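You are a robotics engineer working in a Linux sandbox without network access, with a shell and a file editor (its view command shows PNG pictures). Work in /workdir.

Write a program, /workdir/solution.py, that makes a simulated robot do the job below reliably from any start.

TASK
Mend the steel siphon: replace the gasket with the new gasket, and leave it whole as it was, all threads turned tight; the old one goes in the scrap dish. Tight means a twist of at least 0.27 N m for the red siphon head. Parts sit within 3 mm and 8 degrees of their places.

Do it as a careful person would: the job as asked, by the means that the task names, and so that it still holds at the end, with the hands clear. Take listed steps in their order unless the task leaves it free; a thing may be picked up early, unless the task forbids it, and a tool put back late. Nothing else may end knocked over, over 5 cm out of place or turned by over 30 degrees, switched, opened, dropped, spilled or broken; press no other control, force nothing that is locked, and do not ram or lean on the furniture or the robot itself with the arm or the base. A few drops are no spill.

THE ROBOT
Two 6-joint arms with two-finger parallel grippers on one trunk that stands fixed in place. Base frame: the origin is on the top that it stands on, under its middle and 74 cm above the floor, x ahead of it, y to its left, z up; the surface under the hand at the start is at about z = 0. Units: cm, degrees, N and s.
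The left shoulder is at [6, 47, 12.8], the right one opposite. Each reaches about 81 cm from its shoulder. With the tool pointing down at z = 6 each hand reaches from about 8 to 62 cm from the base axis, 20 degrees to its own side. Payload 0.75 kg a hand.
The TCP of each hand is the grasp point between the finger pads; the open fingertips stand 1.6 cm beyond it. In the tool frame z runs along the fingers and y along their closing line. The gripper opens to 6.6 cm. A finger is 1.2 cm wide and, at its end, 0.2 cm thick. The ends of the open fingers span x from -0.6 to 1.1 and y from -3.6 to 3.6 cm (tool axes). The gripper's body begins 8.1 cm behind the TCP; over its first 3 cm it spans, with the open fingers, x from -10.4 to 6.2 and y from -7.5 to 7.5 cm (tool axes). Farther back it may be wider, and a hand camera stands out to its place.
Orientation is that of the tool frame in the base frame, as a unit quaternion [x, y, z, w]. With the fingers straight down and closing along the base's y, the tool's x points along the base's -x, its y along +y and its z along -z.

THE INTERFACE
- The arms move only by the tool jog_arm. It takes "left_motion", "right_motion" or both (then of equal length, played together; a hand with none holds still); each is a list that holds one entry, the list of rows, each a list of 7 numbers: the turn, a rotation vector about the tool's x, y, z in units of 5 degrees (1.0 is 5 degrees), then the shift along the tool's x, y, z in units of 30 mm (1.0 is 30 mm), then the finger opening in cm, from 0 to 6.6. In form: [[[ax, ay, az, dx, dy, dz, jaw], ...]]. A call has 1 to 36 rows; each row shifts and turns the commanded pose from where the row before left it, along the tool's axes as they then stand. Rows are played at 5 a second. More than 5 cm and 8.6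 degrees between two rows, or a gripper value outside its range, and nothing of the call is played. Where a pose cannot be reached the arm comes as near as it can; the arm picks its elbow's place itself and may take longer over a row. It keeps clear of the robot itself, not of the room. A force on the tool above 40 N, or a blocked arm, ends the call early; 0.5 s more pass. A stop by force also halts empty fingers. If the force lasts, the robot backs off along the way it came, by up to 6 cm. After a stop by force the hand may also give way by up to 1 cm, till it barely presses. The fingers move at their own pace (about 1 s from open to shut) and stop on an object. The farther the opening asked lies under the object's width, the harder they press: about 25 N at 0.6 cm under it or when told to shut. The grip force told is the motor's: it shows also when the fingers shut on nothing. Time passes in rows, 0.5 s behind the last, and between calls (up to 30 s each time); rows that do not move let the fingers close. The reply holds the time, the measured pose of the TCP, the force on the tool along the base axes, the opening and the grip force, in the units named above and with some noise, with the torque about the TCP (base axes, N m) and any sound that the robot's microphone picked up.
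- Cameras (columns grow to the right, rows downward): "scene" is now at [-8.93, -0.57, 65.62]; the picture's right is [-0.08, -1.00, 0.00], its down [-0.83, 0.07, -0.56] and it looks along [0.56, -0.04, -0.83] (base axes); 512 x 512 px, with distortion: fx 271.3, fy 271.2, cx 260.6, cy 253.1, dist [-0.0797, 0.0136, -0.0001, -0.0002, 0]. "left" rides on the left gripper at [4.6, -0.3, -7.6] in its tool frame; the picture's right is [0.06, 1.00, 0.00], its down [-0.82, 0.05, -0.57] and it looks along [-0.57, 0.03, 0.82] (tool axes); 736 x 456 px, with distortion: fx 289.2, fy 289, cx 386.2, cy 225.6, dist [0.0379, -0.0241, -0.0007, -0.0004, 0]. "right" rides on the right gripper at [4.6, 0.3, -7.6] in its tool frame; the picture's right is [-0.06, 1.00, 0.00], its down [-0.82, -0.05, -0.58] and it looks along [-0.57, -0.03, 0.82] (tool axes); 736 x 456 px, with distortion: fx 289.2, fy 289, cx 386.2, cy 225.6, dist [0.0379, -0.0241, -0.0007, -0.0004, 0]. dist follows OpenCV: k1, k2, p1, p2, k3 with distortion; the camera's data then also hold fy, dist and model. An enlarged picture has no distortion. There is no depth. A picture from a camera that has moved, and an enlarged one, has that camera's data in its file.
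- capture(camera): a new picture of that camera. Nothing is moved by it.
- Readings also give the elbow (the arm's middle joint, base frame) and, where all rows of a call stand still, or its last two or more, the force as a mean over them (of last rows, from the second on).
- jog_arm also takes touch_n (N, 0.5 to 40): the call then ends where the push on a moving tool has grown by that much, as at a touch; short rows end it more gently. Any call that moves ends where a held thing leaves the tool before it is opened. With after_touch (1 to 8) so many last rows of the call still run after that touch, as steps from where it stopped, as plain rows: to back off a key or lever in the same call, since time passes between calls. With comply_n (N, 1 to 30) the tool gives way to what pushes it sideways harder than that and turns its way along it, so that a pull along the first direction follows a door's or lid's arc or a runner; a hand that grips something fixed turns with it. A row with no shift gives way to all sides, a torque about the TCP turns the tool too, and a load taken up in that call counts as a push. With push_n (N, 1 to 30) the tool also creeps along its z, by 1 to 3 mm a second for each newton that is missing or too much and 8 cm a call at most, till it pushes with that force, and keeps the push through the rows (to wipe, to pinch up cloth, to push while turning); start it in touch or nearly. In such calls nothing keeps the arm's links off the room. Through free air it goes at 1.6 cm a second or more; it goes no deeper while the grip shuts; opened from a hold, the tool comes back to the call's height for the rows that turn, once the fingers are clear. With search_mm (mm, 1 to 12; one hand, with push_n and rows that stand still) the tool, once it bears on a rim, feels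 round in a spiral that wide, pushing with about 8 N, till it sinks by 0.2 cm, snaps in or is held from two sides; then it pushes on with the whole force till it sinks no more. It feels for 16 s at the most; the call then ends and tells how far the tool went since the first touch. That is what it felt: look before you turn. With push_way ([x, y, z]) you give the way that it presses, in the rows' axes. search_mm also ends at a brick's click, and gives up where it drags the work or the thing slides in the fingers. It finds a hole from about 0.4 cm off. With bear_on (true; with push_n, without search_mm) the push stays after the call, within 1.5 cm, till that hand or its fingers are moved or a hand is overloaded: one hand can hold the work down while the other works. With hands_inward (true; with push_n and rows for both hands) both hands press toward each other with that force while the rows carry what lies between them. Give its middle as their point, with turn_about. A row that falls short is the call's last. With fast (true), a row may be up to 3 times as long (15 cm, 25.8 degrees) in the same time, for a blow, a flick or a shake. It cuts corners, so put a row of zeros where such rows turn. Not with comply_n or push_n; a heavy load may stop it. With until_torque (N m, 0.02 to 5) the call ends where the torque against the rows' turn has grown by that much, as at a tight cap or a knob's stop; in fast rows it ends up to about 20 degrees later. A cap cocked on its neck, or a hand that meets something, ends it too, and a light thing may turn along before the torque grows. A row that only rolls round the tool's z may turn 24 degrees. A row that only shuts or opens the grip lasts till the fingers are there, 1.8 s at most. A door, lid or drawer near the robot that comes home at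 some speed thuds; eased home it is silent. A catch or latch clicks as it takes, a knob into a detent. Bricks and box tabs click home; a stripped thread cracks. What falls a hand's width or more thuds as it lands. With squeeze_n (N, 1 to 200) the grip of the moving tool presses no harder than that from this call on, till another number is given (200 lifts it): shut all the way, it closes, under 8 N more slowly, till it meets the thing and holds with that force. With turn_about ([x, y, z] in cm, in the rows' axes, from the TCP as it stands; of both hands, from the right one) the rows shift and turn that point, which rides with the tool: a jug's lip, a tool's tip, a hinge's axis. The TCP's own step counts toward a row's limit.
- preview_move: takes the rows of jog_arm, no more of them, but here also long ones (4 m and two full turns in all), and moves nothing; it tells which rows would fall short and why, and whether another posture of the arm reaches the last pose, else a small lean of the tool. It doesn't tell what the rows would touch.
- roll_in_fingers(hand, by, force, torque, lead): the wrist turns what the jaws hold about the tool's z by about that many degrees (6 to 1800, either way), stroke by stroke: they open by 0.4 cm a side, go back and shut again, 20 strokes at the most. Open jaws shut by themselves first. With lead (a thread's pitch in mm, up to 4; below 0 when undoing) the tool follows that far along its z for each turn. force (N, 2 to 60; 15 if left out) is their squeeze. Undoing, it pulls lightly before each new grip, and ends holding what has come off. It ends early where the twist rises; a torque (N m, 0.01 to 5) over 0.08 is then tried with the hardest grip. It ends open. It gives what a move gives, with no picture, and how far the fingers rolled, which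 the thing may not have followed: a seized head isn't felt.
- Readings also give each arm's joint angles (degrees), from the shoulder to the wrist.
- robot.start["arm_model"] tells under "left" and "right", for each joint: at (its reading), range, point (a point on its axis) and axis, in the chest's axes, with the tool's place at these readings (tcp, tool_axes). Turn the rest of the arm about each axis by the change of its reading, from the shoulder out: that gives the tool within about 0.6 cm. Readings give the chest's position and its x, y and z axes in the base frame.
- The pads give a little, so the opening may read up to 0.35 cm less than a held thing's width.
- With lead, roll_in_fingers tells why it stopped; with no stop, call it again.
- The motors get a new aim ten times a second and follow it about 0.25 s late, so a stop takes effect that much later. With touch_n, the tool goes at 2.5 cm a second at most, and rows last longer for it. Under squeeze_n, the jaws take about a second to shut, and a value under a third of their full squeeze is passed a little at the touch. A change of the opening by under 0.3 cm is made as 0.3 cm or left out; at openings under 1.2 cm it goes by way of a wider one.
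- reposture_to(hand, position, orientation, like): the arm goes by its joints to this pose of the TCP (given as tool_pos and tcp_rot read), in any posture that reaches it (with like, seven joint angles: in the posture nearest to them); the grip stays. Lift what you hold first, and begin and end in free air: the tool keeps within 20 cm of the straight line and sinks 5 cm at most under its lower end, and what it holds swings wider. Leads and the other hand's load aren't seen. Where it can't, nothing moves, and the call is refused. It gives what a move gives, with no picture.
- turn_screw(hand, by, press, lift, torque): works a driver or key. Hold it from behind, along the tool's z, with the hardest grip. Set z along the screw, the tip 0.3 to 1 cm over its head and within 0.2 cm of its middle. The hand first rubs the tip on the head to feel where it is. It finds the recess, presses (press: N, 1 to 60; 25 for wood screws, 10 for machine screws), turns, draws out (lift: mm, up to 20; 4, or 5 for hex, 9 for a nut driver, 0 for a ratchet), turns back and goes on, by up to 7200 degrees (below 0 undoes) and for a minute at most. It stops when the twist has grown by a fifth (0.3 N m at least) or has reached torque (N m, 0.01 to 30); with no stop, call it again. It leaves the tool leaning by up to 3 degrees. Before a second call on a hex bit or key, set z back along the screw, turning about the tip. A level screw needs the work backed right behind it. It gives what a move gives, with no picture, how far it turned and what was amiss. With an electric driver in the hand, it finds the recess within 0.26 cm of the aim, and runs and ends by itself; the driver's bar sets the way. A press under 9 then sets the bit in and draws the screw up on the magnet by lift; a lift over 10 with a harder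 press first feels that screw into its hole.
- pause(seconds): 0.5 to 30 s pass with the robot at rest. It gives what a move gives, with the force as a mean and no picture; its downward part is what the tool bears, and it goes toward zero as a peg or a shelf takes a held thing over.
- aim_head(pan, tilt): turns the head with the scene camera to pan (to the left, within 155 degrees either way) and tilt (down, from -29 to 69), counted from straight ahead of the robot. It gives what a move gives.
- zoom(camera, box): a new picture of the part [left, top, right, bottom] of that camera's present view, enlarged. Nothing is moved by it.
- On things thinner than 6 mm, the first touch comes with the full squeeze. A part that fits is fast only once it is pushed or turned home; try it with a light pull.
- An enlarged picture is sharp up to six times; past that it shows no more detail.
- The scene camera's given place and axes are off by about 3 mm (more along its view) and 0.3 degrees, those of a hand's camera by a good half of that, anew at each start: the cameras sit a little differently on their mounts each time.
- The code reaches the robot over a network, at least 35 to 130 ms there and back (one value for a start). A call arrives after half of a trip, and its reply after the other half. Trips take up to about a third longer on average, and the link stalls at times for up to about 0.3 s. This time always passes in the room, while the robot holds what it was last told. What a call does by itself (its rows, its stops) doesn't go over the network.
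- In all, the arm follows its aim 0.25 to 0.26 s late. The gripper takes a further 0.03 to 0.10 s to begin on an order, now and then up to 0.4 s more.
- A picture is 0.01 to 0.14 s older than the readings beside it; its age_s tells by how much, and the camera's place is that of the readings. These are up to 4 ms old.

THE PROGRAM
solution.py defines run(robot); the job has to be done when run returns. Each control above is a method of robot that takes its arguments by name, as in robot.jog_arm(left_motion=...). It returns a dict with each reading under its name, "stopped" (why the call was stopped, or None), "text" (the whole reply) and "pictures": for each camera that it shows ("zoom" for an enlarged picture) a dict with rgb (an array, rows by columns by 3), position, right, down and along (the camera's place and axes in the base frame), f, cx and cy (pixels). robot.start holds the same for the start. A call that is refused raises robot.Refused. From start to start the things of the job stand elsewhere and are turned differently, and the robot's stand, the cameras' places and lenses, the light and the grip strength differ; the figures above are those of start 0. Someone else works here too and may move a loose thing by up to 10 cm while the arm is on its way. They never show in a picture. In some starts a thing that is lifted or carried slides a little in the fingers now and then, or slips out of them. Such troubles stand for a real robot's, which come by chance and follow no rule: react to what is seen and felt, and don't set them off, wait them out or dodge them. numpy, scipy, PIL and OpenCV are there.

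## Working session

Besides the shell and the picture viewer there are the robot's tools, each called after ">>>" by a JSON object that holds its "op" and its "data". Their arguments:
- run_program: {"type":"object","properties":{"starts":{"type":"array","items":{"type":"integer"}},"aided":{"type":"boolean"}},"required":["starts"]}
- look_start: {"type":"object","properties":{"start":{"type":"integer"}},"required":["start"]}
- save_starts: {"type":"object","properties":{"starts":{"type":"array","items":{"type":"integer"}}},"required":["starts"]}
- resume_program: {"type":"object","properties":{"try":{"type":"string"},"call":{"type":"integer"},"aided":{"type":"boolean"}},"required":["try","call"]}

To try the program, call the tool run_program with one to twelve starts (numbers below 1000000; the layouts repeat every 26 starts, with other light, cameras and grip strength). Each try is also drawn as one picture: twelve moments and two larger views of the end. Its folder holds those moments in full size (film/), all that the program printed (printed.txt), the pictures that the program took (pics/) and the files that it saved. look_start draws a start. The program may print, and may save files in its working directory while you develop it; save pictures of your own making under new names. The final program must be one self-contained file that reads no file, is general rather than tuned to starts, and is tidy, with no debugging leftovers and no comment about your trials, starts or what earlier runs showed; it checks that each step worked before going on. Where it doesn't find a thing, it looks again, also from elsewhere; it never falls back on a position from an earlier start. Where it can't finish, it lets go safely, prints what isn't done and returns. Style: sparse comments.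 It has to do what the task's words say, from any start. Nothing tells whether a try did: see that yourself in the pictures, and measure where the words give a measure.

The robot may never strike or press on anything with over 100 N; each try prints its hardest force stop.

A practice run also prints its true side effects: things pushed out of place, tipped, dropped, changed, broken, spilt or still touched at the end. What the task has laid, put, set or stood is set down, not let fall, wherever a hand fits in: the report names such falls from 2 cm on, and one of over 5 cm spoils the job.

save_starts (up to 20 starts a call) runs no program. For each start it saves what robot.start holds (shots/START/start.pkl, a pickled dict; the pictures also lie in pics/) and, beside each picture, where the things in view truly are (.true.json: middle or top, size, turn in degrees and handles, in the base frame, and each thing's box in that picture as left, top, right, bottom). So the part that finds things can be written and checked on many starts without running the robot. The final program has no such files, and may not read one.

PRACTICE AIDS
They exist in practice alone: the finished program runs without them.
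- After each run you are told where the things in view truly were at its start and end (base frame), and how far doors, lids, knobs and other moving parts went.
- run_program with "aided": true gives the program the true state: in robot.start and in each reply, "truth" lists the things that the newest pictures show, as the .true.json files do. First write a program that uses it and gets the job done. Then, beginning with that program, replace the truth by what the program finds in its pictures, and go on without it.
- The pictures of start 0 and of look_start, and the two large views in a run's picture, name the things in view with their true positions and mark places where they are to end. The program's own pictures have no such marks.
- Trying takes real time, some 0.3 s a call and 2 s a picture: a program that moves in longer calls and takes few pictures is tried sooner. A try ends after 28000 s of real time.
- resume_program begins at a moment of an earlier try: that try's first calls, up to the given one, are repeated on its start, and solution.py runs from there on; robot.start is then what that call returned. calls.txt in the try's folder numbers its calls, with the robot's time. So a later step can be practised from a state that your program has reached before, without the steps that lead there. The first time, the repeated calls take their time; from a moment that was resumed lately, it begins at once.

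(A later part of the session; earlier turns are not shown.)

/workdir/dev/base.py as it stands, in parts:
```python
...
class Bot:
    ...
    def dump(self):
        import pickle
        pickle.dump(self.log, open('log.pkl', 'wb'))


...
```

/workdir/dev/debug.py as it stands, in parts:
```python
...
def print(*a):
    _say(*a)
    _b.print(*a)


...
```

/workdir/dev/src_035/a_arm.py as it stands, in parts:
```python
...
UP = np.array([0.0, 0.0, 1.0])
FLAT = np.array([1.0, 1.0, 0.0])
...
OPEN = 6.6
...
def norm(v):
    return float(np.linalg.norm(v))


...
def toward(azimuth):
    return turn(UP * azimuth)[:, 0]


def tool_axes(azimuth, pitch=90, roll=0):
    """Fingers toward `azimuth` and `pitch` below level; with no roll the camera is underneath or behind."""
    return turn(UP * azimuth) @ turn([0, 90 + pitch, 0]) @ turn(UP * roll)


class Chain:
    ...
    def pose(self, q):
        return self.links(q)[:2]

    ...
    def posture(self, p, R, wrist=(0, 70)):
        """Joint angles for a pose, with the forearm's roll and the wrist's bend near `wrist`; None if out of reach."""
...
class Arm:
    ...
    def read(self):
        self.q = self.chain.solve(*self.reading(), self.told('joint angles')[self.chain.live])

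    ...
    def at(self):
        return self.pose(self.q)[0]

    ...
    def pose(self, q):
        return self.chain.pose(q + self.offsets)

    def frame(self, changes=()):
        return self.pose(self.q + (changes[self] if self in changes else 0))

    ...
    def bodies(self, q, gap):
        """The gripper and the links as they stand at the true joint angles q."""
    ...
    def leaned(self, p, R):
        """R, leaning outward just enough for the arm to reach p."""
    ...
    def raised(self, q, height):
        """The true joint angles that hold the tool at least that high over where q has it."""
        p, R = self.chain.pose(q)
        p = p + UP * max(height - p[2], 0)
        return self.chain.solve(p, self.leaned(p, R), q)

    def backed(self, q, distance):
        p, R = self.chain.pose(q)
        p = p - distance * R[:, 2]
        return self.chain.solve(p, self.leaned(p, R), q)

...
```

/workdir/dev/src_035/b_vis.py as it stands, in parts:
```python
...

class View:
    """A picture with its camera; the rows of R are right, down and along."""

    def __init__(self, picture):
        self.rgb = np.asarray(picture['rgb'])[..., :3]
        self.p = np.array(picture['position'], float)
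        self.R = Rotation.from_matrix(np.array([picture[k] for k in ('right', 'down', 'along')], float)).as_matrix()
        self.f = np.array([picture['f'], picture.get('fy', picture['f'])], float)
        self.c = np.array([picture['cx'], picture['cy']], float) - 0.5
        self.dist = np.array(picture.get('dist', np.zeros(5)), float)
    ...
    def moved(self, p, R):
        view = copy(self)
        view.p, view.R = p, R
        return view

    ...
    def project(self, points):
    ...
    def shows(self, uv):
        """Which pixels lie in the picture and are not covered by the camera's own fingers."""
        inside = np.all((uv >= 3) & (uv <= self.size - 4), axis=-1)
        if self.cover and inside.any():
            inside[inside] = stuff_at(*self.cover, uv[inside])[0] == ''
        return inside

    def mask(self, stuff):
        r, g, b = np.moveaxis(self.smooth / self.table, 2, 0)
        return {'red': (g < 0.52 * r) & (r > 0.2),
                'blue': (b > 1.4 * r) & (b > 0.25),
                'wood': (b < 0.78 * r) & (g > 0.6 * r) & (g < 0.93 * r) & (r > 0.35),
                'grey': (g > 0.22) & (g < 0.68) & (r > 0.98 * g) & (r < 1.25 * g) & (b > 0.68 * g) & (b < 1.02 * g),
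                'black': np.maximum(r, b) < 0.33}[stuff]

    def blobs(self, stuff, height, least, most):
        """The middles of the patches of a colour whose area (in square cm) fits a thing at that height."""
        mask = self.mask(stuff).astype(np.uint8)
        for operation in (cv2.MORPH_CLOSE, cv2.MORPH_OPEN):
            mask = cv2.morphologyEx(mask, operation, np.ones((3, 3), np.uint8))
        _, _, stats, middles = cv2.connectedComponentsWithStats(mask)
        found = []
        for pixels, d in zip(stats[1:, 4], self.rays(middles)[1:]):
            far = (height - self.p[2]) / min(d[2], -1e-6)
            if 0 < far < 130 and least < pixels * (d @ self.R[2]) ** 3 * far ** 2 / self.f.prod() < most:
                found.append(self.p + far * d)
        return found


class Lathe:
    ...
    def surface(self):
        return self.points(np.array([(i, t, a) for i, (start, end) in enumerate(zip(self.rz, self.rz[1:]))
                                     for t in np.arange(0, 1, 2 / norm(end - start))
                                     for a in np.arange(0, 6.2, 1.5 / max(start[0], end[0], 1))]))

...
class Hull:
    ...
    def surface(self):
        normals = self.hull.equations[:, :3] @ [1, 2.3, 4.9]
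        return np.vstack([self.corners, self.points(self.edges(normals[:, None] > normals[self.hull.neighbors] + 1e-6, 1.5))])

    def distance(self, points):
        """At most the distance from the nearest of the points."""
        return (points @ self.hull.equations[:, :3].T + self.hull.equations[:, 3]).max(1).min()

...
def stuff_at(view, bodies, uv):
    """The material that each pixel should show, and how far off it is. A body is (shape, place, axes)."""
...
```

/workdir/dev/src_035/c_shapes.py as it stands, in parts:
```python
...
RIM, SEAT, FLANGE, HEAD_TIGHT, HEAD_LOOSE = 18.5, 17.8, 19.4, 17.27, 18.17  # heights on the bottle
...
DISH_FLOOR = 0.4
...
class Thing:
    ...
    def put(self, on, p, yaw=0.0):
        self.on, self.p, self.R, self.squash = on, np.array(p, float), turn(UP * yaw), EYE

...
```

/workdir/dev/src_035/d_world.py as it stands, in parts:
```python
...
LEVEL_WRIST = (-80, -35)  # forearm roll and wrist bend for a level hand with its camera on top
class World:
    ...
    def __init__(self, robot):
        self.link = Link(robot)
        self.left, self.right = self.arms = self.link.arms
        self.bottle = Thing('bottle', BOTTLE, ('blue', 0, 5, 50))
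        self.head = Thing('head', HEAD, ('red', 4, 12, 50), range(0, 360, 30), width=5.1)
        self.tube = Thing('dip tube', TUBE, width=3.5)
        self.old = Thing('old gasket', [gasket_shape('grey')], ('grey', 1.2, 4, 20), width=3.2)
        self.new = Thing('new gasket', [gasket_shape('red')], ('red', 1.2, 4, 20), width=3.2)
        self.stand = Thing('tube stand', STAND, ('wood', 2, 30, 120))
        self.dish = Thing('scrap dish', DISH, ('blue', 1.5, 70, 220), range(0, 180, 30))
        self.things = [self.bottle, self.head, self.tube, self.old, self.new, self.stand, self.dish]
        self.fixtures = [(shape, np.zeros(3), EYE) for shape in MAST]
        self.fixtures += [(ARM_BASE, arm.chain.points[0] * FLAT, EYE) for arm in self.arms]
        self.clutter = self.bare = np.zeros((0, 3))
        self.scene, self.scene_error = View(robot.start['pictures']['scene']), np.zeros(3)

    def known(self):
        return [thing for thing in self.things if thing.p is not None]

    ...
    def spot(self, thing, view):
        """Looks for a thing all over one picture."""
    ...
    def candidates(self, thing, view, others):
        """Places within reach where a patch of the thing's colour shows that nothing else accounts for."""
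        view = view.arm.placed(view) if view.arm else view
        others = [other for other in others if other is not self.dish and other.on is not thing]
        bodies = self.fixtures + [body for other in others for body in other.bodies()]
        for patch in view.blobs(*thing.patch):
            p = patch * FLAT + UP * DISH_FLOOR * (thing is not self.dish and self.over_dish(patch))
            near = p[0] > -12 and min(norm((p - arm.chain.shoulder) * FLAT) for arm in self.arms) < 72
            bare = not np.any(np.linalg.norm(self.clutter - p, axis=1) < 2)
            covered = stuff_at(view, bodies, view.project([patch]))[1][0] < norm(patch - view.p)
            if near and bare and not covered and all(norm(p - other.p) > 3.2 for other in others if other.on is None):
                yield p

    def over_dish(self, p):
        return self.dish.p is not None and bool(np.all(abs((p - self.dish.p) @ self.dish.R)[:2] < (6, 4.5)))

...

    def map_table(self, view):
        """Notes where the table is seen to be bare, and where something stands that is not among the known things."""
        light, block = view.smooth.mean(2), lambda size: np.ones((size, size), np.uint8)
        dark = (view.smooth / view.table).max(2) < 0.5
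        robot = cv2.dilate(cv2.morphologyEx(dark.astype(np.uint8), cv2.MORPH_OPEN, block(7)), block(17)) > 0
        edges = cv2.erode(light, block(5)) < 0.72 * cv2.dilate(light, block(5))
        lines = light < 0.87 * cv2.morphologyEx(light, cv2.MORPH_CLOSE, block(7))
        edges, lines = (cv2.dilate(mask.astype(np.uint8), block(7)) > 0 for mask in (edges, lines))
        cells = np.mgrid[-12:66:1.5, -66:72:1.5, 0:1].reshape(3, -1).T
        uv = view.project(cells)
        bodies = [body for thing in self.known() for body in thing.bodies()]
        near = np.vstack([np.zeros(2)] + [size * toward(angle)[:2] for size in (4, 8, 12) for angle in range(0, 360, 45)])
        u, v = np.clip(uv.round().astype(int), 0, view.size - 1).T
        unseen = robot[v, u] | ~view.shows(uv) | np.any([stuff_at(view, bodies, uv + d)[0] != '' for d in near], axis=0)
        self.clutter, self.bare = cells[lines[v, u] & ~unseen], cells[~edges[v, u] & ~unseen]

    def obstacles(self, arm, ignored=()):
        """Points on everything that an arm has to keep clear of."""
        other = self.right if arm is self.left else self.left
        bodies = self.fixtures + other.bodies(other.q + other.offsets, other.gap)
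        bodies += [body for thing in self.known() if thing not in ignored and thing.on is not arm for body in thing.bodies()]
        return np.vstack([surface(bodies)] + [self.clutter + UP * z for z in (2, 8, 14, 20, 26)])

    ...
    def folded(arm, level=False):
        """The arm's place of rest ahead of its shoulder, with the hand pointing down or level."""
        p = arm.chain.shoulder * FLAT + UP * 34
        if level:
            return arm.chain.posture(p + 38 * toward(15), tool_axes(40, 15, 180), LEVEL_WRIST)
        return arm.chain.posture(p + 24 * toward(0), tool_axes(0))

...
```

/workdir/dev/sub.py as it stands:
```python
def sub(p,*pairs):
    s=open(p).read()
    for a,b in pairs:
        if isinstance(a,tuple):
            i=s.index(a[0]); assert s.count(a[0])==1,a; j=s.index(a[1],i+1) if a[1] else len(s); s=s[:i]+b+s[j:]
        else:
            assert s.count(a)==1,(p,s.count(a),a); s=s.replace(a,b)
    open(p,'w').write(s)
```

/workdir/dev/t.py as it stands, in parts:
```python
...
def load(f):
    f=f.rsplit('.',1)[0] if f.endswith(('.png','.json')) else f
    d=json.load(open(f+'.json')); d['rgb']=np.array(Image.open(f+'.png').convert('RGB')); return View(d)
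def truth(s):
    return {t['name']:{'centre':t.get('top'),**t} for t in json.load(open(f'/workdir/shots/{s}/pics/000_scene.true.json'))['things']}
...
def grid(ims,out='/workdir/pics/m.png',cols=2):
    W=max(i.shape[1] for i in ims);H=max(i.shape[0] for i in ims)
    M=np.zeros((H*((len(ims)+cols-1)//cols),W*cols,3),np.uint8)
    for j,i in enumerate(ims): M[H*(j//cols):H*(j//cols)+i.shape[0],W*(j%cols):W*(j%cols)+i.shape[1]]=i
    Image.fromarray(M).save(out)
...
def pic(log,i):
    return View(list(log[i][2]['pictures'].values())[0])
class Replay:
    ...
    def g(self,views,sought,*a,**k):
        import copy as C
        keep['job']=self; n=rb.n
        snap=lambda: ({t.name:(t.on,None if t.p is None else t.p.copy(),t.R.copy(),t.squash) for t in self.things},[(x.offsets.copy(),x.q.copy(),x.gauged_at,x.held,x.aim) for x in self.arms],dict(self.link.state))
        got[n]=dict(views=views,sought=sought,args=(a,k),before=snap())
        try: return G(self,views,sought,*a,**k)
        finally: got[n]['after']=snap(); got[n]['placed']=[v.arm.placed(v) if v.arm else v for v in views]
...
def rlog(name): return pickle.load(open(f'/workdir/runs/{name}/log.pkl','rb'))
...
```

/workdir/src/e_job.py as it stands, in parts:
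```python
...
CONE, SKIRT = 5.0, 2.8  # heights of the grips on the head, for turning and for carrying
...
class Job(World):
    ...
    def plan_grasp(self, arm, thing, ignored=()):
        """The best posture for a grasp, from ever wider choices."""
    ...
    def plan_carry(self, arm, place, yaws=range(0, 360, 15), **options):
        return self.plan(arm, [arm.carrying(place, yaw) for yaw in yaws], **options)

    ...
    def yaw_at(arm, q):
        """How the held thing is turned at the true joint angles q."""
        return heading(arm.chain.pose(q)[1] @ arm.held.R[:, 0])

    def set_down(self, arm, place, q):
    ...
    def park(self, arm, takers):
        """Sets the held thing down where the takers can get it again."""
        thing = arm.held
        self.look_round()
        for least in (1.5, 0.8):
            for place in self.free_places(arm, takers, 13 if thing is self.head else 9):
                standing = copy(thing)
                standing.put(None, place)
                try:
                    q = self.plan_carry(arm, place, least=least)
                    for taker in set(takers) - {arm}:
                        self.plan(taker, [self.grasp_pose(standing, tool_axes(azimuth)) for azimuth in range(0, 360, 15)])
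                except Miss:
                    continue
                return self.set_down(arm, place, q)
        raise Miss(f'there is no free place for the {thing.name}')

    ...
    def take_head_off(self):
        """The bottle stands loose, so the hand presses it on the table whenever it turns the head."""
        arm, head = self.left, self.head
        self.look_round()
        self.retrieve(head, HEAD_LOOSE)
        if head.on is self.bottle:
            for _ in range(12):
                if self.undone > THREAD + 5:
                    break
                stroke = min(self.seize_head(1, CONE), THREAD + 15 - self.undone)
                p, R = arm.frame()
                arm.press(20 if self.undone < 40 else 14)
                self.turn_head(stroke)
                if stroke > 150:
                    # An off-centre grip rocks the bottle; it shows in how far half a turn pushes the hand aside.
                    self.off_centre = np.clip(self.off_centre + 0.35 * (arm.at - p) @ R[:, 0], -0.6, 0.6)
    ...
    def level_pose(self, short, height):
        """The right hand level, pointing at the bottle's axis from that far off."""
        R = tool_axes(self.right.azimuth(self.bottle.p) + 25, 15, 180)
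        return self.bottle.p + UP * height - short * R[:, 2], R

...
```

View /workdir/pics/m.png

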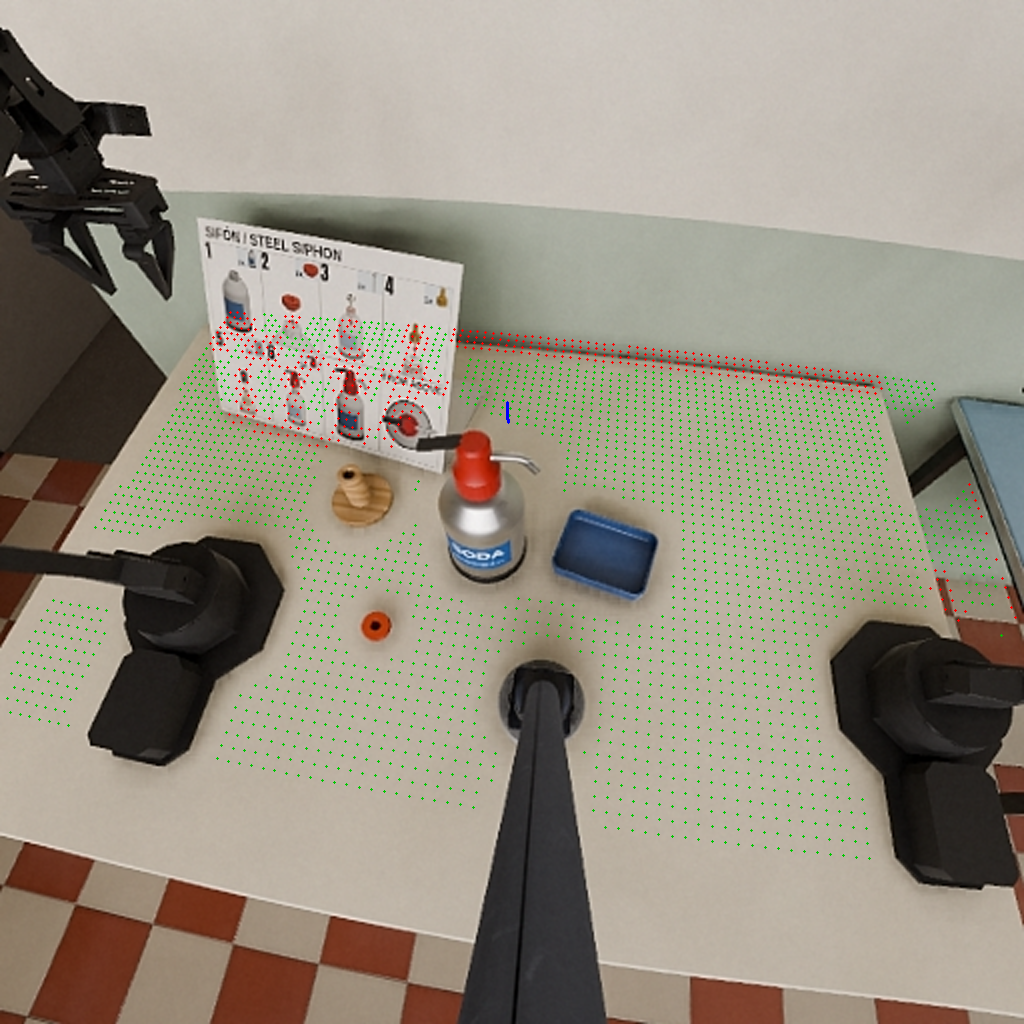

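View /workdir/runs/036_start65/film.png

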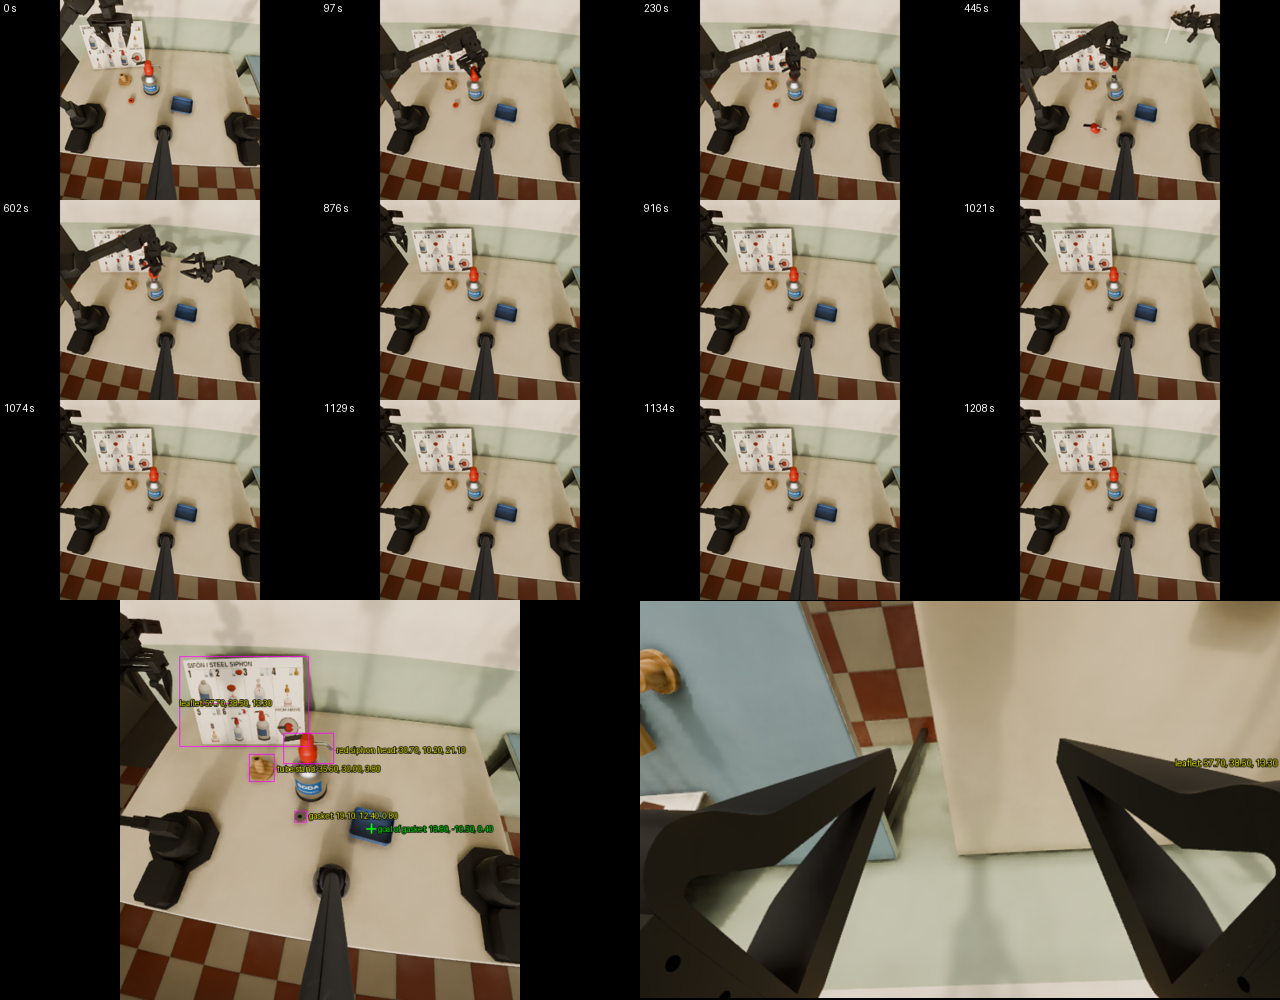

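```bash
cd /workdir && export OMP_NUM_THREADS=1 && python3 - <<'E'
exec(open('dev/t.py').read())
name='036_start65'
st,log=rlog(name); G=pickle.load(open(f'runs/{name}/gauges.pkl','rb'))
class Rb: Refused=KeyError; start=st
j=Job(Rb)
own={None:None,'left':j.left,'right':j.right,**{t.name:t for t in j.things}}
def restore(g):
    for t in j.things: on,t.p,t.R,t.squash=g['things'][t.name]; t.on=own[on]
restore(G[0])
S=[k for k,(n,kw,r) in enumerate(log) if kw.get('camera')]
v=j.scene=pic(log,[k for k in S if log[k][1]['camera']=='scene'][0]); j.map_table(v)
restore([g for g in G if g['n']==628][0])
print('clutter near',np.sort(np.linalg.norm(j.clutter-[19.1,12.4,0],axis=1))[:3])
ims=[]
for k in [k for k in S if 630<k<684]:
    v=pic(log,k); u=v.project([[19.1,12.4,1.0]])[0]
    print(k,log[k][0],log[k][1]['camera'],u.round(),[b[:2].round(1) for b in v.blobs('grey',1.2,1,200) if norm((b-[19.1,12.4,0])*FLAT)<8],[b[:2].round(1) for b in v.blobs(*j.old.patch) if norm((b-[19.1,12.4,0])*FLAT)<8])
    if (u>0).all() and (u<v.size).all() and len(ims)<12:
        r=int(9*v.f[0]/norm(v.p-[19.1,12.4,1]))
        cr=lambda im: cv2.resize(cv2.getRectSubPix(im,(2*r,2*r),tuple(map(float,u))),(250,250),interpolation=cv2.INTER_CUBIC)
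        ims+=[cr(v.rgb),cr(np.dstack([v.mask('grey').astype(np.uint8)*255]*3))]
        if len(ims)==2:
            x,y=u.round().astype(int); print((v.smooth/v.table)[y,x-9:x+10].T)
grid(ims,cols=4)
E
```

```text
clutter near [32.38 33.08 33.72]
637 capture scene [231. 278.] [array([24., 11.])] []
[[0.86 0.65 0.55 0.53 0.5  0.41 0.29 0.21 0.2  0.25 0.38 0.49 0.53 0.52 0.51 0.61 0.79 0.89 0.91]
 [0.83 0.6  0.5  0.49 0.46 0.38 0.25 0.17 0.16 0.22 0.35 0.46 0.48 0.47 0.46 0.55 0.75 0.84 0.86]
 [0.79 0.53 0.42 0.42 0.4  0.32 0.2  0.13 0.12 0.18 0.3  0.4  0.42 0.4  0.37 0.47 0.68 0.79 0.81]]
638 capture scene [231. 278.] [array([24., 11.])] []
639 capture scene [231. 278.] [array([23.9, 11. ])] []
640 capture scene [231. 278.] [array([24., 11.])] []
641 zoom scene [222. 361.] [array([26.5, 11.6]), array([21.2, 12.3])] [array([26.5, 11.6])]
645 capture left [222. -41.] [] []
649 capture left [422.   6.] [array([23.5, 11.7])] []
653 capture left [405. 155.] [] []
657 capture left [173.  83.] [] []
664 capture right [650. 137.] [] []
668 capture right [415. 218.] [] []
672 capture right [417. 288.] [] []
676 capture right [720. 171.] [] []
```

View /workdir/pics/m.png

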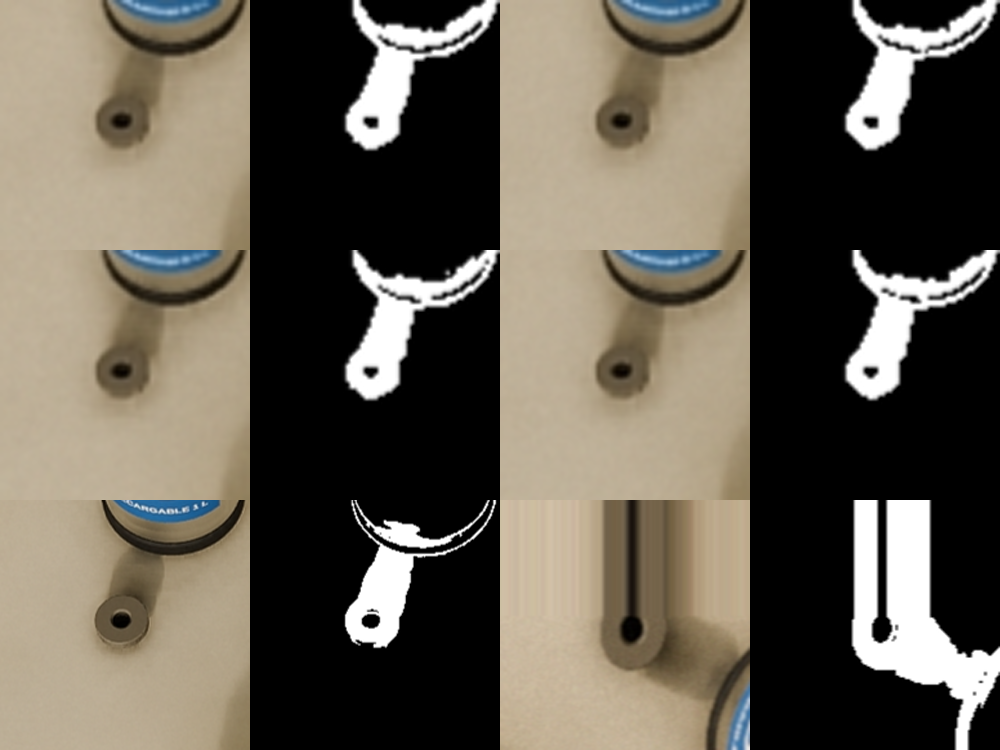

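```bash
cd /workdir && export OMP_NUM_THREADS=1 && cat > dev/holes.py <<'E'
exec(open('/workdir/dev/t.py').read())
import collections,os
def holemask(self,k,t):
    g=self.smooth[...,1]/self.table[1]
    size=int(k*self.f[0]/self.p[2])|1
    ring=cv2.morphologyEx(g,cv2.MORPH_CLOSE,np.ones((size,size),np.uint8))
    return (g<t*ring)&(ring<0.72)&(ring>0.2)
_m=View.mask
View.mask=lambda s,st: holemask(s,*st) if isinstance(st,tuple) else _m(s,st)
C=collections.Counter(); F=collections.defaultdict(list); A=collections.defaultdict(list)
for name in sorted(os.listdir('/workdir/runs')):
    if not name.startswith(('031','032','034','036')) or not os.path.exists(f'/workdir/runs/{name}/gauges.pkl'): continue
    G=pickle.load(open(f'/workdir/runs/{name}/gauges.pkl','rb'))
    gs=[g for g in G if list(g['sought'])==['old gasket'] and g['things']['old gasket'][0] is None]
    if not gs: continue
    st,log=rlog(name); g=gs[0]; p=g['things']['old gasket'][1]
    k=max(k for k in range(g['n']) if log[k][0]=='capture' and log[k][1].get('camera')=='scene')
    cases=[('table',pic(log,k),p)]
    if log[-1][0]=='zoom': cases.append(('dish',pic(log,len(log)-1),G[-1]['things']['scrap dish'][1]))
    if name=='036_start65': cases.append(('table',pic(log,637),np.array([19.1,12.4,0])))
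    for kind,v,p in cases:
        C[kind]+=1
        for patch in [('grey',1.2,4,20)]+[((k,t),1.4,0.3,3.5) for k in (2.0,) for t in (0.7,0.8,0.85)]:
            B=v.blobs(*patch); d=[norm((b-p)*FLAT) for b in B]
            ok=bool(d) and min(d)<2; C[kind,patch[0]]+=ok
            if not ok: F[kind,patch[0]].append(name[-2:])
            A[kind,patch[0]].append(sum(-12<b[0]<45 and abs(b[1])<50 for b in B))
for k in C: print(k,C[k],F.get(k,''),np.mean(A[k]).round(1) if k in A else '')
E
python3 dev/holes.py
```

```text
table 47  
('table', 'grey') 39 ['25', '33', '41', '48', '51', '51', '65', '65'] 8.8
('table', (2.0, 0.7)) 45 ['32', '49'] 8.6
('table', (2.0, 0.8)) 41 ['20', '32', '33', '40', '46', '48'] 10.4
('table', (2.0, 0.85)) 33 ['20', '28', '31', 't5', '32', '33', '40', '42', '45', '46', '47', '48', '51', '66'] 10.1
dish 45  
('dish', 'grey') 45  2.0
('dish', (2.0, 0.7)) 44 ['33'] 3.9
('dish', (2.0, 0.8)) 44 ['33'] 2.7
('dish', (2.0, 0.85)) 41 ['33', '42', '39', '46'] 2.3
```

```bash
cd /workdir && export OMP_NUM_THREADS=1 && cat > dev/holes2.py <<'E'
exec(open('/workdir/dev/t.py').read())
import collections,os
if not os.path.exists('/tmp/cases.pkl'):
  cases=[]
  for name in sorted(os.listdir('/workdir/runs')):
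    if not name.startswith(('030','031','032','034','036')) or not os.path.exists(f'/workdir/runs/{name}/gauges.pkl'): continue
    G=pickle.load(open(f'/workdir/runs/{name}/gauges.pkl','rb'))
    gs=[g for g in G if list(g['sought'])==['old gasket'] and g['things']['old gasket'][0] is None]
    if not gs: continue
    st,log=rlog(name); g=gs[0]; p=g['things']['old gasket'][1]; P=lambda k: list(log[k][2]['pictures'].values())[0]
    k=max(k for k in range(g['n']) if log[k][0]=='capture' and log[k][1].get('camera')=='scene')
    cases.append((name,'table',P(k),p))
    if log[-1][0]=='zoom': cases.append((name,'dish',P(len(log)-1),G[-1]['things']['scrap dish'][1]))
    if name=='036_start65': cases+=[(name,'table',P(637),np.array([19.1,12.4,0])),(name,'zoom',P(641),np.array([19.1,12.4,0]))]
  pickle.dump(cases,open('/tmp/cases.pkl','wb'))
cases=pickle.load(open('/tmp/cases.pkl','rb'))
def holemask(self,k,t,hi):
    g=self.smooth[...,1]/self.table[1]
    size=int(k*self.f[0]/self.p[2])|1
    ring=cv2.morphologyEx(g,cv2.MORPH_CLOSE,np.ones((size,size),np.uint8))
    return (g<t*ring)&(ring<hi)&(ring>0.15)
_m=View.mask
View.mask=lambda s,st: holemask(s,*st) if isinstance(st,tuple) else _m(s,st)
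C=collections.Counter(); F=collections.defaultdict(list); A=collections.defaultdict(list); ims=[]
for name,kind,d,p in cases:
    v=View(d); C[kind]+=1
    for patch in [('grey',1.2,4,20)]+[((k,t,0.75),1.4,0.3,4) for k in (1.6,2.0) for t in (0.6,0.66,0.72)]:
        B=v.blobs(*patch); dd=[norm((b-p)*FLAT) for b in B]
        ok=bool(dd) and min(dd)<2; C[kind,patch[0]]+=ok
        if not ok: F[kind,patch[0]].append(name[-2:])
        A[kind,patch[0]].append(sum(-12<b[0]<45 and abs(b[1])<50 for b in B))
    if kind=='table':
        u=v.project([p+UP*1.4])[0]; ims.append(cv2.putText(cv2.resize(cv2.getRectSubPix(v.rgb,(40,40),tuple(map(float,u))),(120,120),interpolation=cv2.INTER_CUBIC),name[-2:],(2,12),0,0.45,(0,0,255)))
for k in sorted(C,key=str): print(k,C[k],F.get(k,''),np.mean(A[k]).round(1) if k in A else '')
grid(ims,cols=10)
E
python3 dev/holes2.py
```

```text
('dish', 'grey') 55  2.1
('dish', (1.6, 0.6, 0.75)) 55  5.1
('dish', (1.6, 0.66, 0.75)) 55  4.7
('dish', (1.6, 0.72, 0.75)) 55  5.3
('dish', (2.0, 0.6, 0.75)) 54 ['33'] 4.1
('dish', (2.0, 0.66, 0.75)) 54 ['33'] 4.0
('dish', (2.0, 0.72, 0.75)) 54 ['33'] 4.0
('table', 'grey') 50 ['16', '25', '33', '41', '48', '51', '51', '65', '65'] 8.8
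('table', (1.6, 0.6, 0.75)) 47 ['t2', '20', 't3', 't9', '20', '26', '28', '31', '44', '46', '49', '66'] 8.3
('table', (1.6, 0.66, 0.75)) 58 ['49'] 10.2
('table', (1.6, 0.72, 0.75)) 57 ['32', '49'] 11.8
('table', (2.0, 0.6, 0.75)) 56 ['t2', 't3', '49'] 10.7
('table', (2.0, 0.66, 0.75)) 58 ['49'] 11.2
('table', (2.0, 0.72, 0.75)) 57 ['32', '49'] 10.8
('zoom', 'grey') 0 ['65'] 2.0
('zoom', (1.6, 0.6, 0.75)) 1  6.0
('zoom', (1.6, 0.66, 0.75)) 1  7.0
('zoom', (1.6, 0.72, 0.75)) 1  14.0
('zoom', (2.0, 0.6, 0.75)) 1  8.0
('zoom', (2.0, 0.66, 0.75)) 1  9.0
('zoom', (2.0, 0.72, 0.75)) 1  8.0
dish 55  
table 59  
zoom 1  
```

View /workdir/pics/m.png

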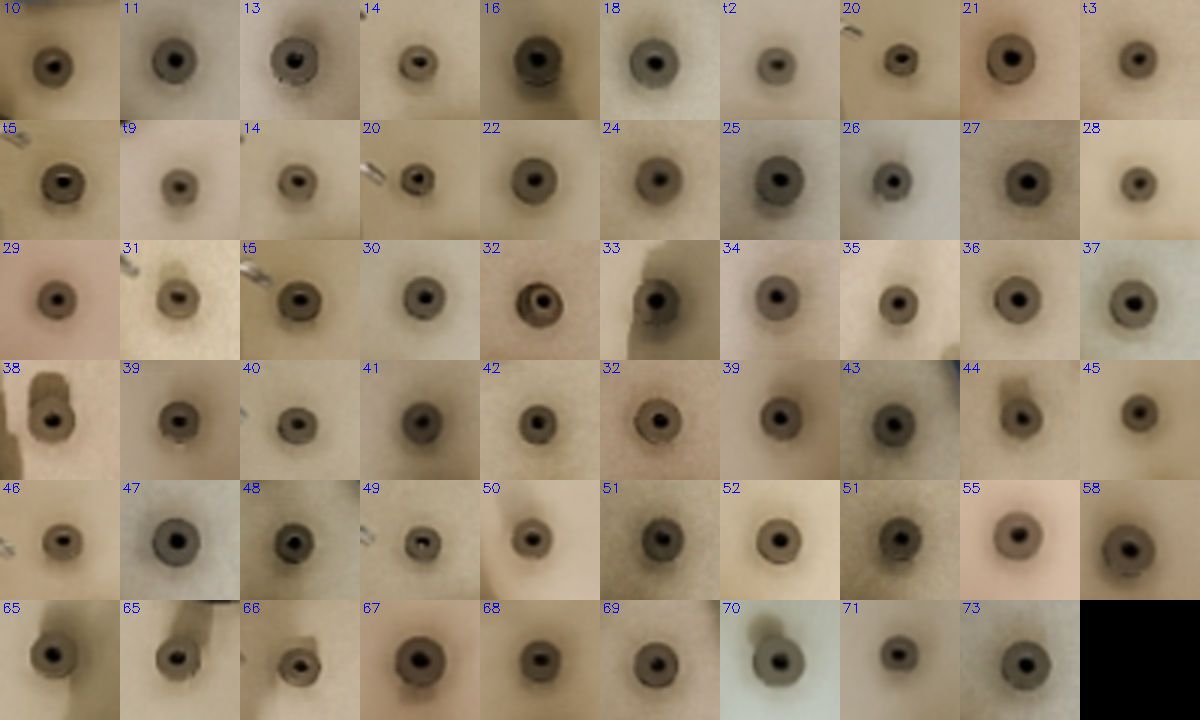

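```bash
cd /workdir && export OMP_NUM_THREADS=1 && python3 - <<'E'
exec(open('dev/sub.py').read())
sub('src/b_vis.py',
 ("""        r, g, b = np.moveaxis(self.smooth / self.table, 2, 0)
""","""        r, g, b = np.moveaxis(self.smooth / self.table, 2, 0)
        if stuff == 'hole':
            # A grey gasket looks like its own shadow, but for its dark bore.
            ring = cv2.morphologyEx(g, cv2.MORPH_CLOSE, square(int(1.6 * self.f[0] / self.p[2]) | 1))
            return (g < 0.66 * ring) & (ring > 0.15) & (ring < 0.75)
"""),
 ("""                'grey': (g > 0.22) & (g < 0.68) & (r > 0.98 * g) & (r < 1.25 * g) & (b > 0.68 * g) & (b < 1.02 * g),
""",""),
 ("np.ones((3, 3), np.uint8)","square(3)"),
 ("""class View:
""","""def square(size):
    return np.ones((size, size), np.uint8)


class View:
"""))
s=open('src/d_world.py').read()
i,k=s.index('    def map_table'),s.index('    def obstacles')
s=s[:i]+'''    def map_table(self, view):
        """Notes where the table is bare, where something unknown stands, and what the siphon hides."""
        light = view.smooth.mean(2)
        dark = (view.smooth / view.table).max(2) < 0.5
        robot = cv2.dilate(cv2.morphologyEx(dark.astype(np.uint8), cv2.MORPH_OPEN, square(7)), square(17)) > 0
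        edges = cv2.erode(light, square(5)) < 0.72 * cv2.dilate(light, square(5))
        lines = light < 0.87 * cv2.morphologyEx(light, cv2.MORPH_CLOSE, square(7))
        edges, lines = (cv2.dilate(mask.astype(np.uint8), square(7)) > 0 for mask in (edges, lines))
        cells = np.mgrid[-12:66:1.5, -66:72:1.5, 0:1].reshape(3, -1).T
        uv = view.project(cells)
        near = np.vstack([np.zeros(2)] + [size * toward(angle)[:2] for size in (4, 8, 12) for angle in range(0, 360, 45)])
        behind = {thing: np.any([stuff_at(view, thing.bodies(), uv + d)[0] != '' for d in near], axis=0)
                  for thing in self.known()}
        u, v = np.clip(uv.round().astype(int), 0, view.size - 1).T
        unseen = robot[v, u] | ~view.shows(uv) | np.any(list(behind.values()), axis=0)
        self.clutter, self.bare = cells[lines[v, u] & ~unseen], cells[~edges[v, u] & ~unseen]
        self.hidden = cells[(behind[self.bottle] | behind[self.head]) & (cells[:, 0] > self.bottle.p[0] + 12)]

'''+s[k:]
open('src/d_world.py','w').write(s)
sub('src/d_world.py',
 ("('grey', 1.2, 4, 20), width=3.2)","('hole', 1.4, 0.3, 4), width=3.2)"),
 ("        self.clutter = self.bare = np.zeros((0, 3))\n","        self.clutter = self.hidden = self.bare = np.zeros((0, 3))\n        self.tried = []\n"),
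 ("        return np.vstack([surface(bodies)] + [self.clutter + UP * z for z in (2, 8, 14, 20, 26)])",
  "        unknown = np.vstack([self.clutter, self.hidden])\n        return np.vstack([surface(bodies)] + [unknown + UP * z for z in (2, 8, 14, 20, 26)])"),
 ("""        for _ in range(12):
            if score.max() < -50:""","""        for place in self.tried:
            score -= 5 * (np.linalg.norm(cells - place, axis=1) < 8)
        for _ in range(12):
            if score.max() < -50:"""))
sub('src/e_job.py',("""                return self.set_down(arm, place, q)
""","""                self.tried.append(place)
                return self.set_down(arm, place, q)
"""))
E
cat > dev/state.py <<'E'
exec(open('/workdir/dev/t.py').read())
import collections,os
def runs(*pre): return [n for n in sorted(os.listdir('/workdir/runs')) if n.startswith(pre) and os.path.exists(f'/workdir/runs/{n}/gauges.pkl')]
def world(name):
    st,log=rlog(name); G=pickle.load(open(f'/workdir/runs/{name}/gauges.pkl','rb'))
    class Rb: Refused=KeyError; start=st
    j=Job(Rb)
    def restore(g,arms=True):
        own={None:None,'left':j.left,'right':j.right,**{t.name:t for t in j.things}}
        for t in j.things: on,t.p,t.R,t.squash=g['things'][t.name]; t.on=own[on]
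        for a,s in zip(j.arms,g['arms']):
            a.offsets,a.q,a.gauged_at,h,a.aim=s[:5]; a.held=own[h]; a.camera=a.camera.moved(*s[5:7])
        j.link.state.update(g['state'])
    restore(G[0]); i=[k for k,(n,kw,r) in enumerate(log) if kw.get('camera')=='scene'][0]
    j.scene=pic(log,i); j.map_table(j.scene); j.first_mark,j.label=90,0
    return j,log,G,restore
def at_rest(j):
    for a in j.arms: a.q=a.aim=j.folded(a); a.offsets=np.zeros(6)
E
cat > dev/spot_old.py <<'E'
exec(open('/workdir/dev/state.py').read())
for name in runs(*sys.argv[1:]):
    j,log,G,restore=world(name); at_rest(j)
    t=time.process_time(); false=j.spot(j.old,j.scene) and j.old.p[:2].round()
    gs=[g for g in G if list(g['sought'])==['old gasket'] and g['things']['old gasket'][0] is None]
    if not gs: continue
    g=gs[0]; restore(g); at_rest(j); p=j.old.p
    k=max(k for k in range(g['n']) if log[k][0]=='capture' and log[k][1].get('camera')=='scene')
    if name=='036_start65': k,p=637,np.array([19.1,12.4,0])
    j.old.p=None; ok=j.spot(j.old,pic(log,k))
    print(name[2:].replace('start',''),'' if false is False else f'FALSE{false}',round(norm(j.old.p-p),1) if ok else 'MISS',f'{time.process_time()-t:.0f}s',end=' | ',flush=True)
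E
timeout 570 python3 dev/spot_old.py 031 032 034 036
```

```text
1_14  0.3 4s | 1_20  0.2 2s | 1_22  0.5 4s | 1_24  0.1 3s | 1_25  0.0 3s | 1_26  0.7 3s | 1_27  0.7 2s | 1_28  0.5 1s | 1_29  0.3 4s | 1_31  0.2 2s | 1_5  0.1 2s | 2_30 FALSE[-1. 73.] 0.4 3s | 2_32  0.3 3s | 2_33  0.3 1s | 2_34  0.3 4s | 2_35 FALSE[22. 84.] 0.4 3s | 2_36  0.2 4s | 2_37  0.6 2s | 2_38  0.6 2s | 2_39 FALSE[55. 24.] 0.1 5s | 2_40  0.6 3s | 2_41  0.3 2s | 2_42 FALSE[27. 95.] 0.4 3s | 4_32  0.1 2s | 4_39 FALSE[55. 24.] 0.2 4s | 4_43  0.7 4s | 4_44  0.3 2s | 4_45 FALSE[29. 93.] 0.7 2s | 4_46  0.3 4s | 4_47  0.3 2s | 4_48  0.6 2s | 4_49  MISS 3s | 4_50  0.7 3s | 4_51  0.3 5s | 4_52  0.1 3s | 6_51  0.1 5s | 6_55  0.4 2s | 6_58  1.2 1s | 6_65  0.2 2s | 6_66  0.7 3s | 6_67  0.1 2s | 6_68  0.1 2s | 6_69  0.5 4s | 6_70  0.1 1s | 6_71  0.5 1s | 6_73  0.6 2s | 
```

```bash
cd /workdir && export OMP_NUM_THREADS=1 && python3 - <<'E'
exec(open('dev/sub.py').read())
sub('src/d_world.py',
 ('"""Notes where the table is bare, where something unknown stands, and what the siphon hides."""',
  '"""Notes where the table is seen to be bare, and where something unknown stands or may stand behind the siphon."""'),
 (("        self.clutter, self.bare = cells[lines","    def obstacles"),
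"""        hidden = (behind[self.bottle] | behind[self.head]) & (cells[:, 0] > self.bottle.p[0] + 12)
        self.clutter, self.bare = cells[lines[v, u] & ~unseen | hidden], cells[~edges[v, u] & ~unseen]

"""),
 ("self.clutter = self.hidden = self.bare","self.clutter = self.bare"),
 ("        unknown = np.vstack([self.clutter, self.hidden])\n        return np.vstack([surface(bodies)] + [unknown + UP","        return np.vstack([surface(bodies)] + [self.clutter + UP"),
 ("""        bodies = self.fixtures + [body for other in others for body in other.bodies()]
""","""        bodies = self.fixtures + [body for other in others for body in other.bodies()]
        bodies += [body for arm in self.arms for body in arm.bodies(arm.q + arm.offsets, arm.gap)]
"""),
 ("near = p[0] > -12 and min(","near = p[0] > -12 and abs(p[1]) < 60 and min("))
E
cat > dev/mc.py <<'E'
exec(open('/workdir/dev/state.py').read())
def leaflet(k):
    t=truth(k).get('leaflet')
    if t is None: return np.array([[999.,0,0]])
    c=np.array(t['centre'])*FLAT; a=toward(t['yaw']); b=toward(t['yaw']+90)
    return np.array([c+u*a+s*9.65*(1-z/26.5)*b+z*UP for u in np.linspace(-21,21,29) for z in np.linspace(0,26.5,16) for s in (-1,1)])
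def true_room(j,arm,q,P):
    above=arm.backed(q,6); way=[q,arm.backed(q,3)]+[arm.raised(above,z) for z in np.linspace(0,31,8)]
    return min(min(shape.distance((P-p)@axes) for shape,p,axes in arm.bodies(s,OPEN)[:-1]) for s in way)
def held(arm,t,q):
    P,R=arm.chain.pose(q); p,Rt=t.frame(); t.on,t.p,t.R=arm,(p-P)@R,R.T@Rt; arm.held=t
def shove(j,t,rng,P):
    p0,y0=t.p.copy(),t.yaw
    for _ in range(100):
        t.put(None,p0+rng.uniform(4,10)*toward(rng.uniform(0,360)),y0+rng.uniform(-20,20))
        bodies=j.fixtures+[b for o in j.known() if o is not t and o.on is None for b in o.bodies()]
        pts=np.vstack([surface(bodies),P]); pts=pts[pts[:,2]<9]
        if KDTree(pts).query(surface(t.bodies()))[0].min()>1.2 and not j.over_dish(t.p): return
    t.put(None,p0,y0)
N=int(os.environ.get('N',4)); rng=np.random.default_rng(int(os.environ.get('SEED',0))); seen=set(); TOT=collections.Counter()
for name in runs(*sys.argv[1:])[::-1]:
    k=int(name.split('start')[1])%26
    if k in seen and not os.environ.get('ALL'): continue
    seen.add(k); j,log,G,restore=world(name); P=leaflet(k); L,Rr=j.left,j.right; notes=[]; worst=99; first=''
    j.look_round=lambda: None
    def set_down(arm,place,q):
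        check(arm,q,'park '+arm.held.name); arm.held.put(None,place,j.yaw_at(arm,q)); arm.held=None
    def check(arm,q,what):
        global worst
        r=true_room(j,arm,q,P); worst=min(worst,r)
        if r<0.5: notes.append(f'HIT {what} {arm.chain.pose(q)[0][:2].round()} {r:.1f}'); TOT['hit']+=1
    j.set_down=set_down
    for n in range(N):
        restore(G[1]); at_rest(j); j.tried=[]; TOT['n']+=1
        try:
            what='park head'; j.head.put(j.bottle,UP*HEAD_LOOSE,105); held(L,j.head,L.chain.posture(j.head.at+UP*SKIRT,L.leaned(j.head.at+UP*SKIRT,tool_axes(-75))))
            j.tube.put(j.bottle,UP*FLANGE); j.old.put(j.bottle,UP*SEAT); j.park(L,[L])
            j.tube.on=j.tube.p=None
            what='old in neck'; q=j.plan_grasp(L,j.old,[j.bottle]); check(L,q,what); held(L,j.old,q)
            what='park old'; j.park(L,j.arms)
            if n==0: first=f'head{j.head.p[:2].round()} old{j.old.p[:2].round()}'
            if n: shove(j,j.new,rng,P)
            what='pick new'; q=j.plan_grasp(L,j.new); check(L,q,what); held(L,j.new,q)
            what='fit new'; rim=j.bottle.p+UP*RIM; q=j.plan_carry(L,rim+UP,gap=3.2,watched=rim); check(L,q,what); L.held=None; j.new.put(j.bottle,UP*SEAT)
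            what='seat'; j.plan_grasp(L,j.new,[j.bottle]); j.tube.put(j.bottle,UP*FLANGE)
            if n: shove(j,j.head,rng,P)
            for again in range(3):
                what='pick head'; Rr.q=j.folded(Rr,True); q=j.plan_grasp(L,j.head); check(L,q,what); held(L,j.head,q)
                Rr.q=Rr.chain.posture(*j.level_pose(15,23.5),LEVEL_WRIST)
                try: what='fit head'; q=j.plan_carry(L,j.bottle.p+UP*HEAD_LOOSE,[90],ignored=(j.bottle,j.tube,j.new)); break
                except Miss:
                    if again==2: raise
                    what='repark head'; TOT['repark']+=1; j.park(L,[L])
            L.held=None; j.head.put(j.bottle,UP*HEAD_TIGHT,90); at_rest(j)
            if n: shove(j,j.old,rng,P)
            what='pick old'
            try: q=j.plan_grasp(Rr,j.old)
            except Miss:
                TOT['pass']+=1; what='pass old'; q=j.plan_grasp(L,j.old); check(L,q,what); held(L,j.old,q); j.park(L,j.arms); what='pick passed'; q=j.plan_grasp(Rr,j.old)
            check(Rr,q,what); held(Rr,j.old,q)
            what='dish'; j.plan_carry(Rr,j.dish.p+UP*DISH_FLOOR); Rr.held=None
        except Miss as m:
            t={'new':j.new,'head':j.head}.get(what.split()[-1],j.old)
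            notes.append(f'MISS{n} {what} {t.at[:2].round()}'); TOT['miss']+=1
    print(k,name[4:],'b',j.bottle.p[:2].round(),first,f'worst {worst:.1f}',notes or '',flush=True)
print(dict(TOT))
E
N=3 timeout 575 python3 dev/mc.py 030 031 032 034 036
```

```text
21 start73 b [26.  5.] head[12. 18.] old[14. -4.] worst 6.1 
20 start72 b [21. 10.] head[ 6. 12.] old[  6. -14.] worst 7.8 
19 start71 b [30.  5.] head[ 6. 18.] old[15.  4.] worst 99.0 
18 start70 b [21.  0.] head[10. 14.] old[ 10. -10.] worst 8.9 
17 start69 b [21. 10.] head[ 4. 15.] old[12. -2.] worst 3.4 
16 start68 b [26. 10.] head[20. 22.] old[14.  3.] worst 11.4 
15 start67 b [25. 10.] head[ 8. 16.] old[15.  0.] worst 11.3 
14 start66 b [20.  5.] head[ 4. 16.] old[  4. -10.] worst 9.4 
13 start65 b [31. 10.] head[ 4. 18.] old[14.  6.] worst 12.9 
6 start58 b [20. -0.] head[ 8. 16.] old[ 14. -14.] worst 9.0 ['MISS1 pick new [ 8. -3.]']
3 start55 b [21. 10.] head[ 8. 10.] old[15. -3.] worst 8.4 
25 start51 b [21. 10.] head[27. 50.] old[14. -3.] worst 3.5 ['MISS1 pick head [34. 45.]']
0 start52 b [26.  5.] head[ 4. 18.] old[14. -4.] worst 13.2 
24 start50 b [20. 10.] head[ 4. 18.] old[14. -4.] worst 8.9 
23 start49 b [20. 10.] head[ 4. 15.] old[12.  0.] worst 13.1 
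22 start48 b [26.  5.] head[ 9. 16.] old[14. -2.] worst 99.0 
12 start38 b [21.  5.] head[ 4. 20.] old[12. -6.] worst 6.8 
11 start37 b [31. 10.] head[14.  9.] old[12. -6.] worst 16.5 
10 start36 b [31. 10.] head[12. 12.] old[  9. -10.] worst 99.0 
9 start35 b [31. 10.] head[33. 50.] old[18.  3.] worst 99.0 
8 start34 b [26.  5.] head[12. 18.] old[14.  0.] worst 5.0 
7 start33 b [25. 10.] head[ 6. 18.] old[14.  2.] worst 10.2 
4 start30 b [20. 10.] head[ 4. 20.] old[14. -4.] worst 16.1 ['MISS0 pick new [30. 18.]', 'MISS1 pick new [33. 13.]', 'MISS2 pick new [38. 15.]']
5 start5 b [21. 10.] head[14. 27.] old[26. -3.] worst 7.5 
2 start28 b [31. 10.] head[12. 14.] old[27. -4.] worst 12.3 
1 start27 b [25.  5.] head[16. 20.] old[12.  4.] worst 99.0 
{'n': 78, 'miss': 5}
```

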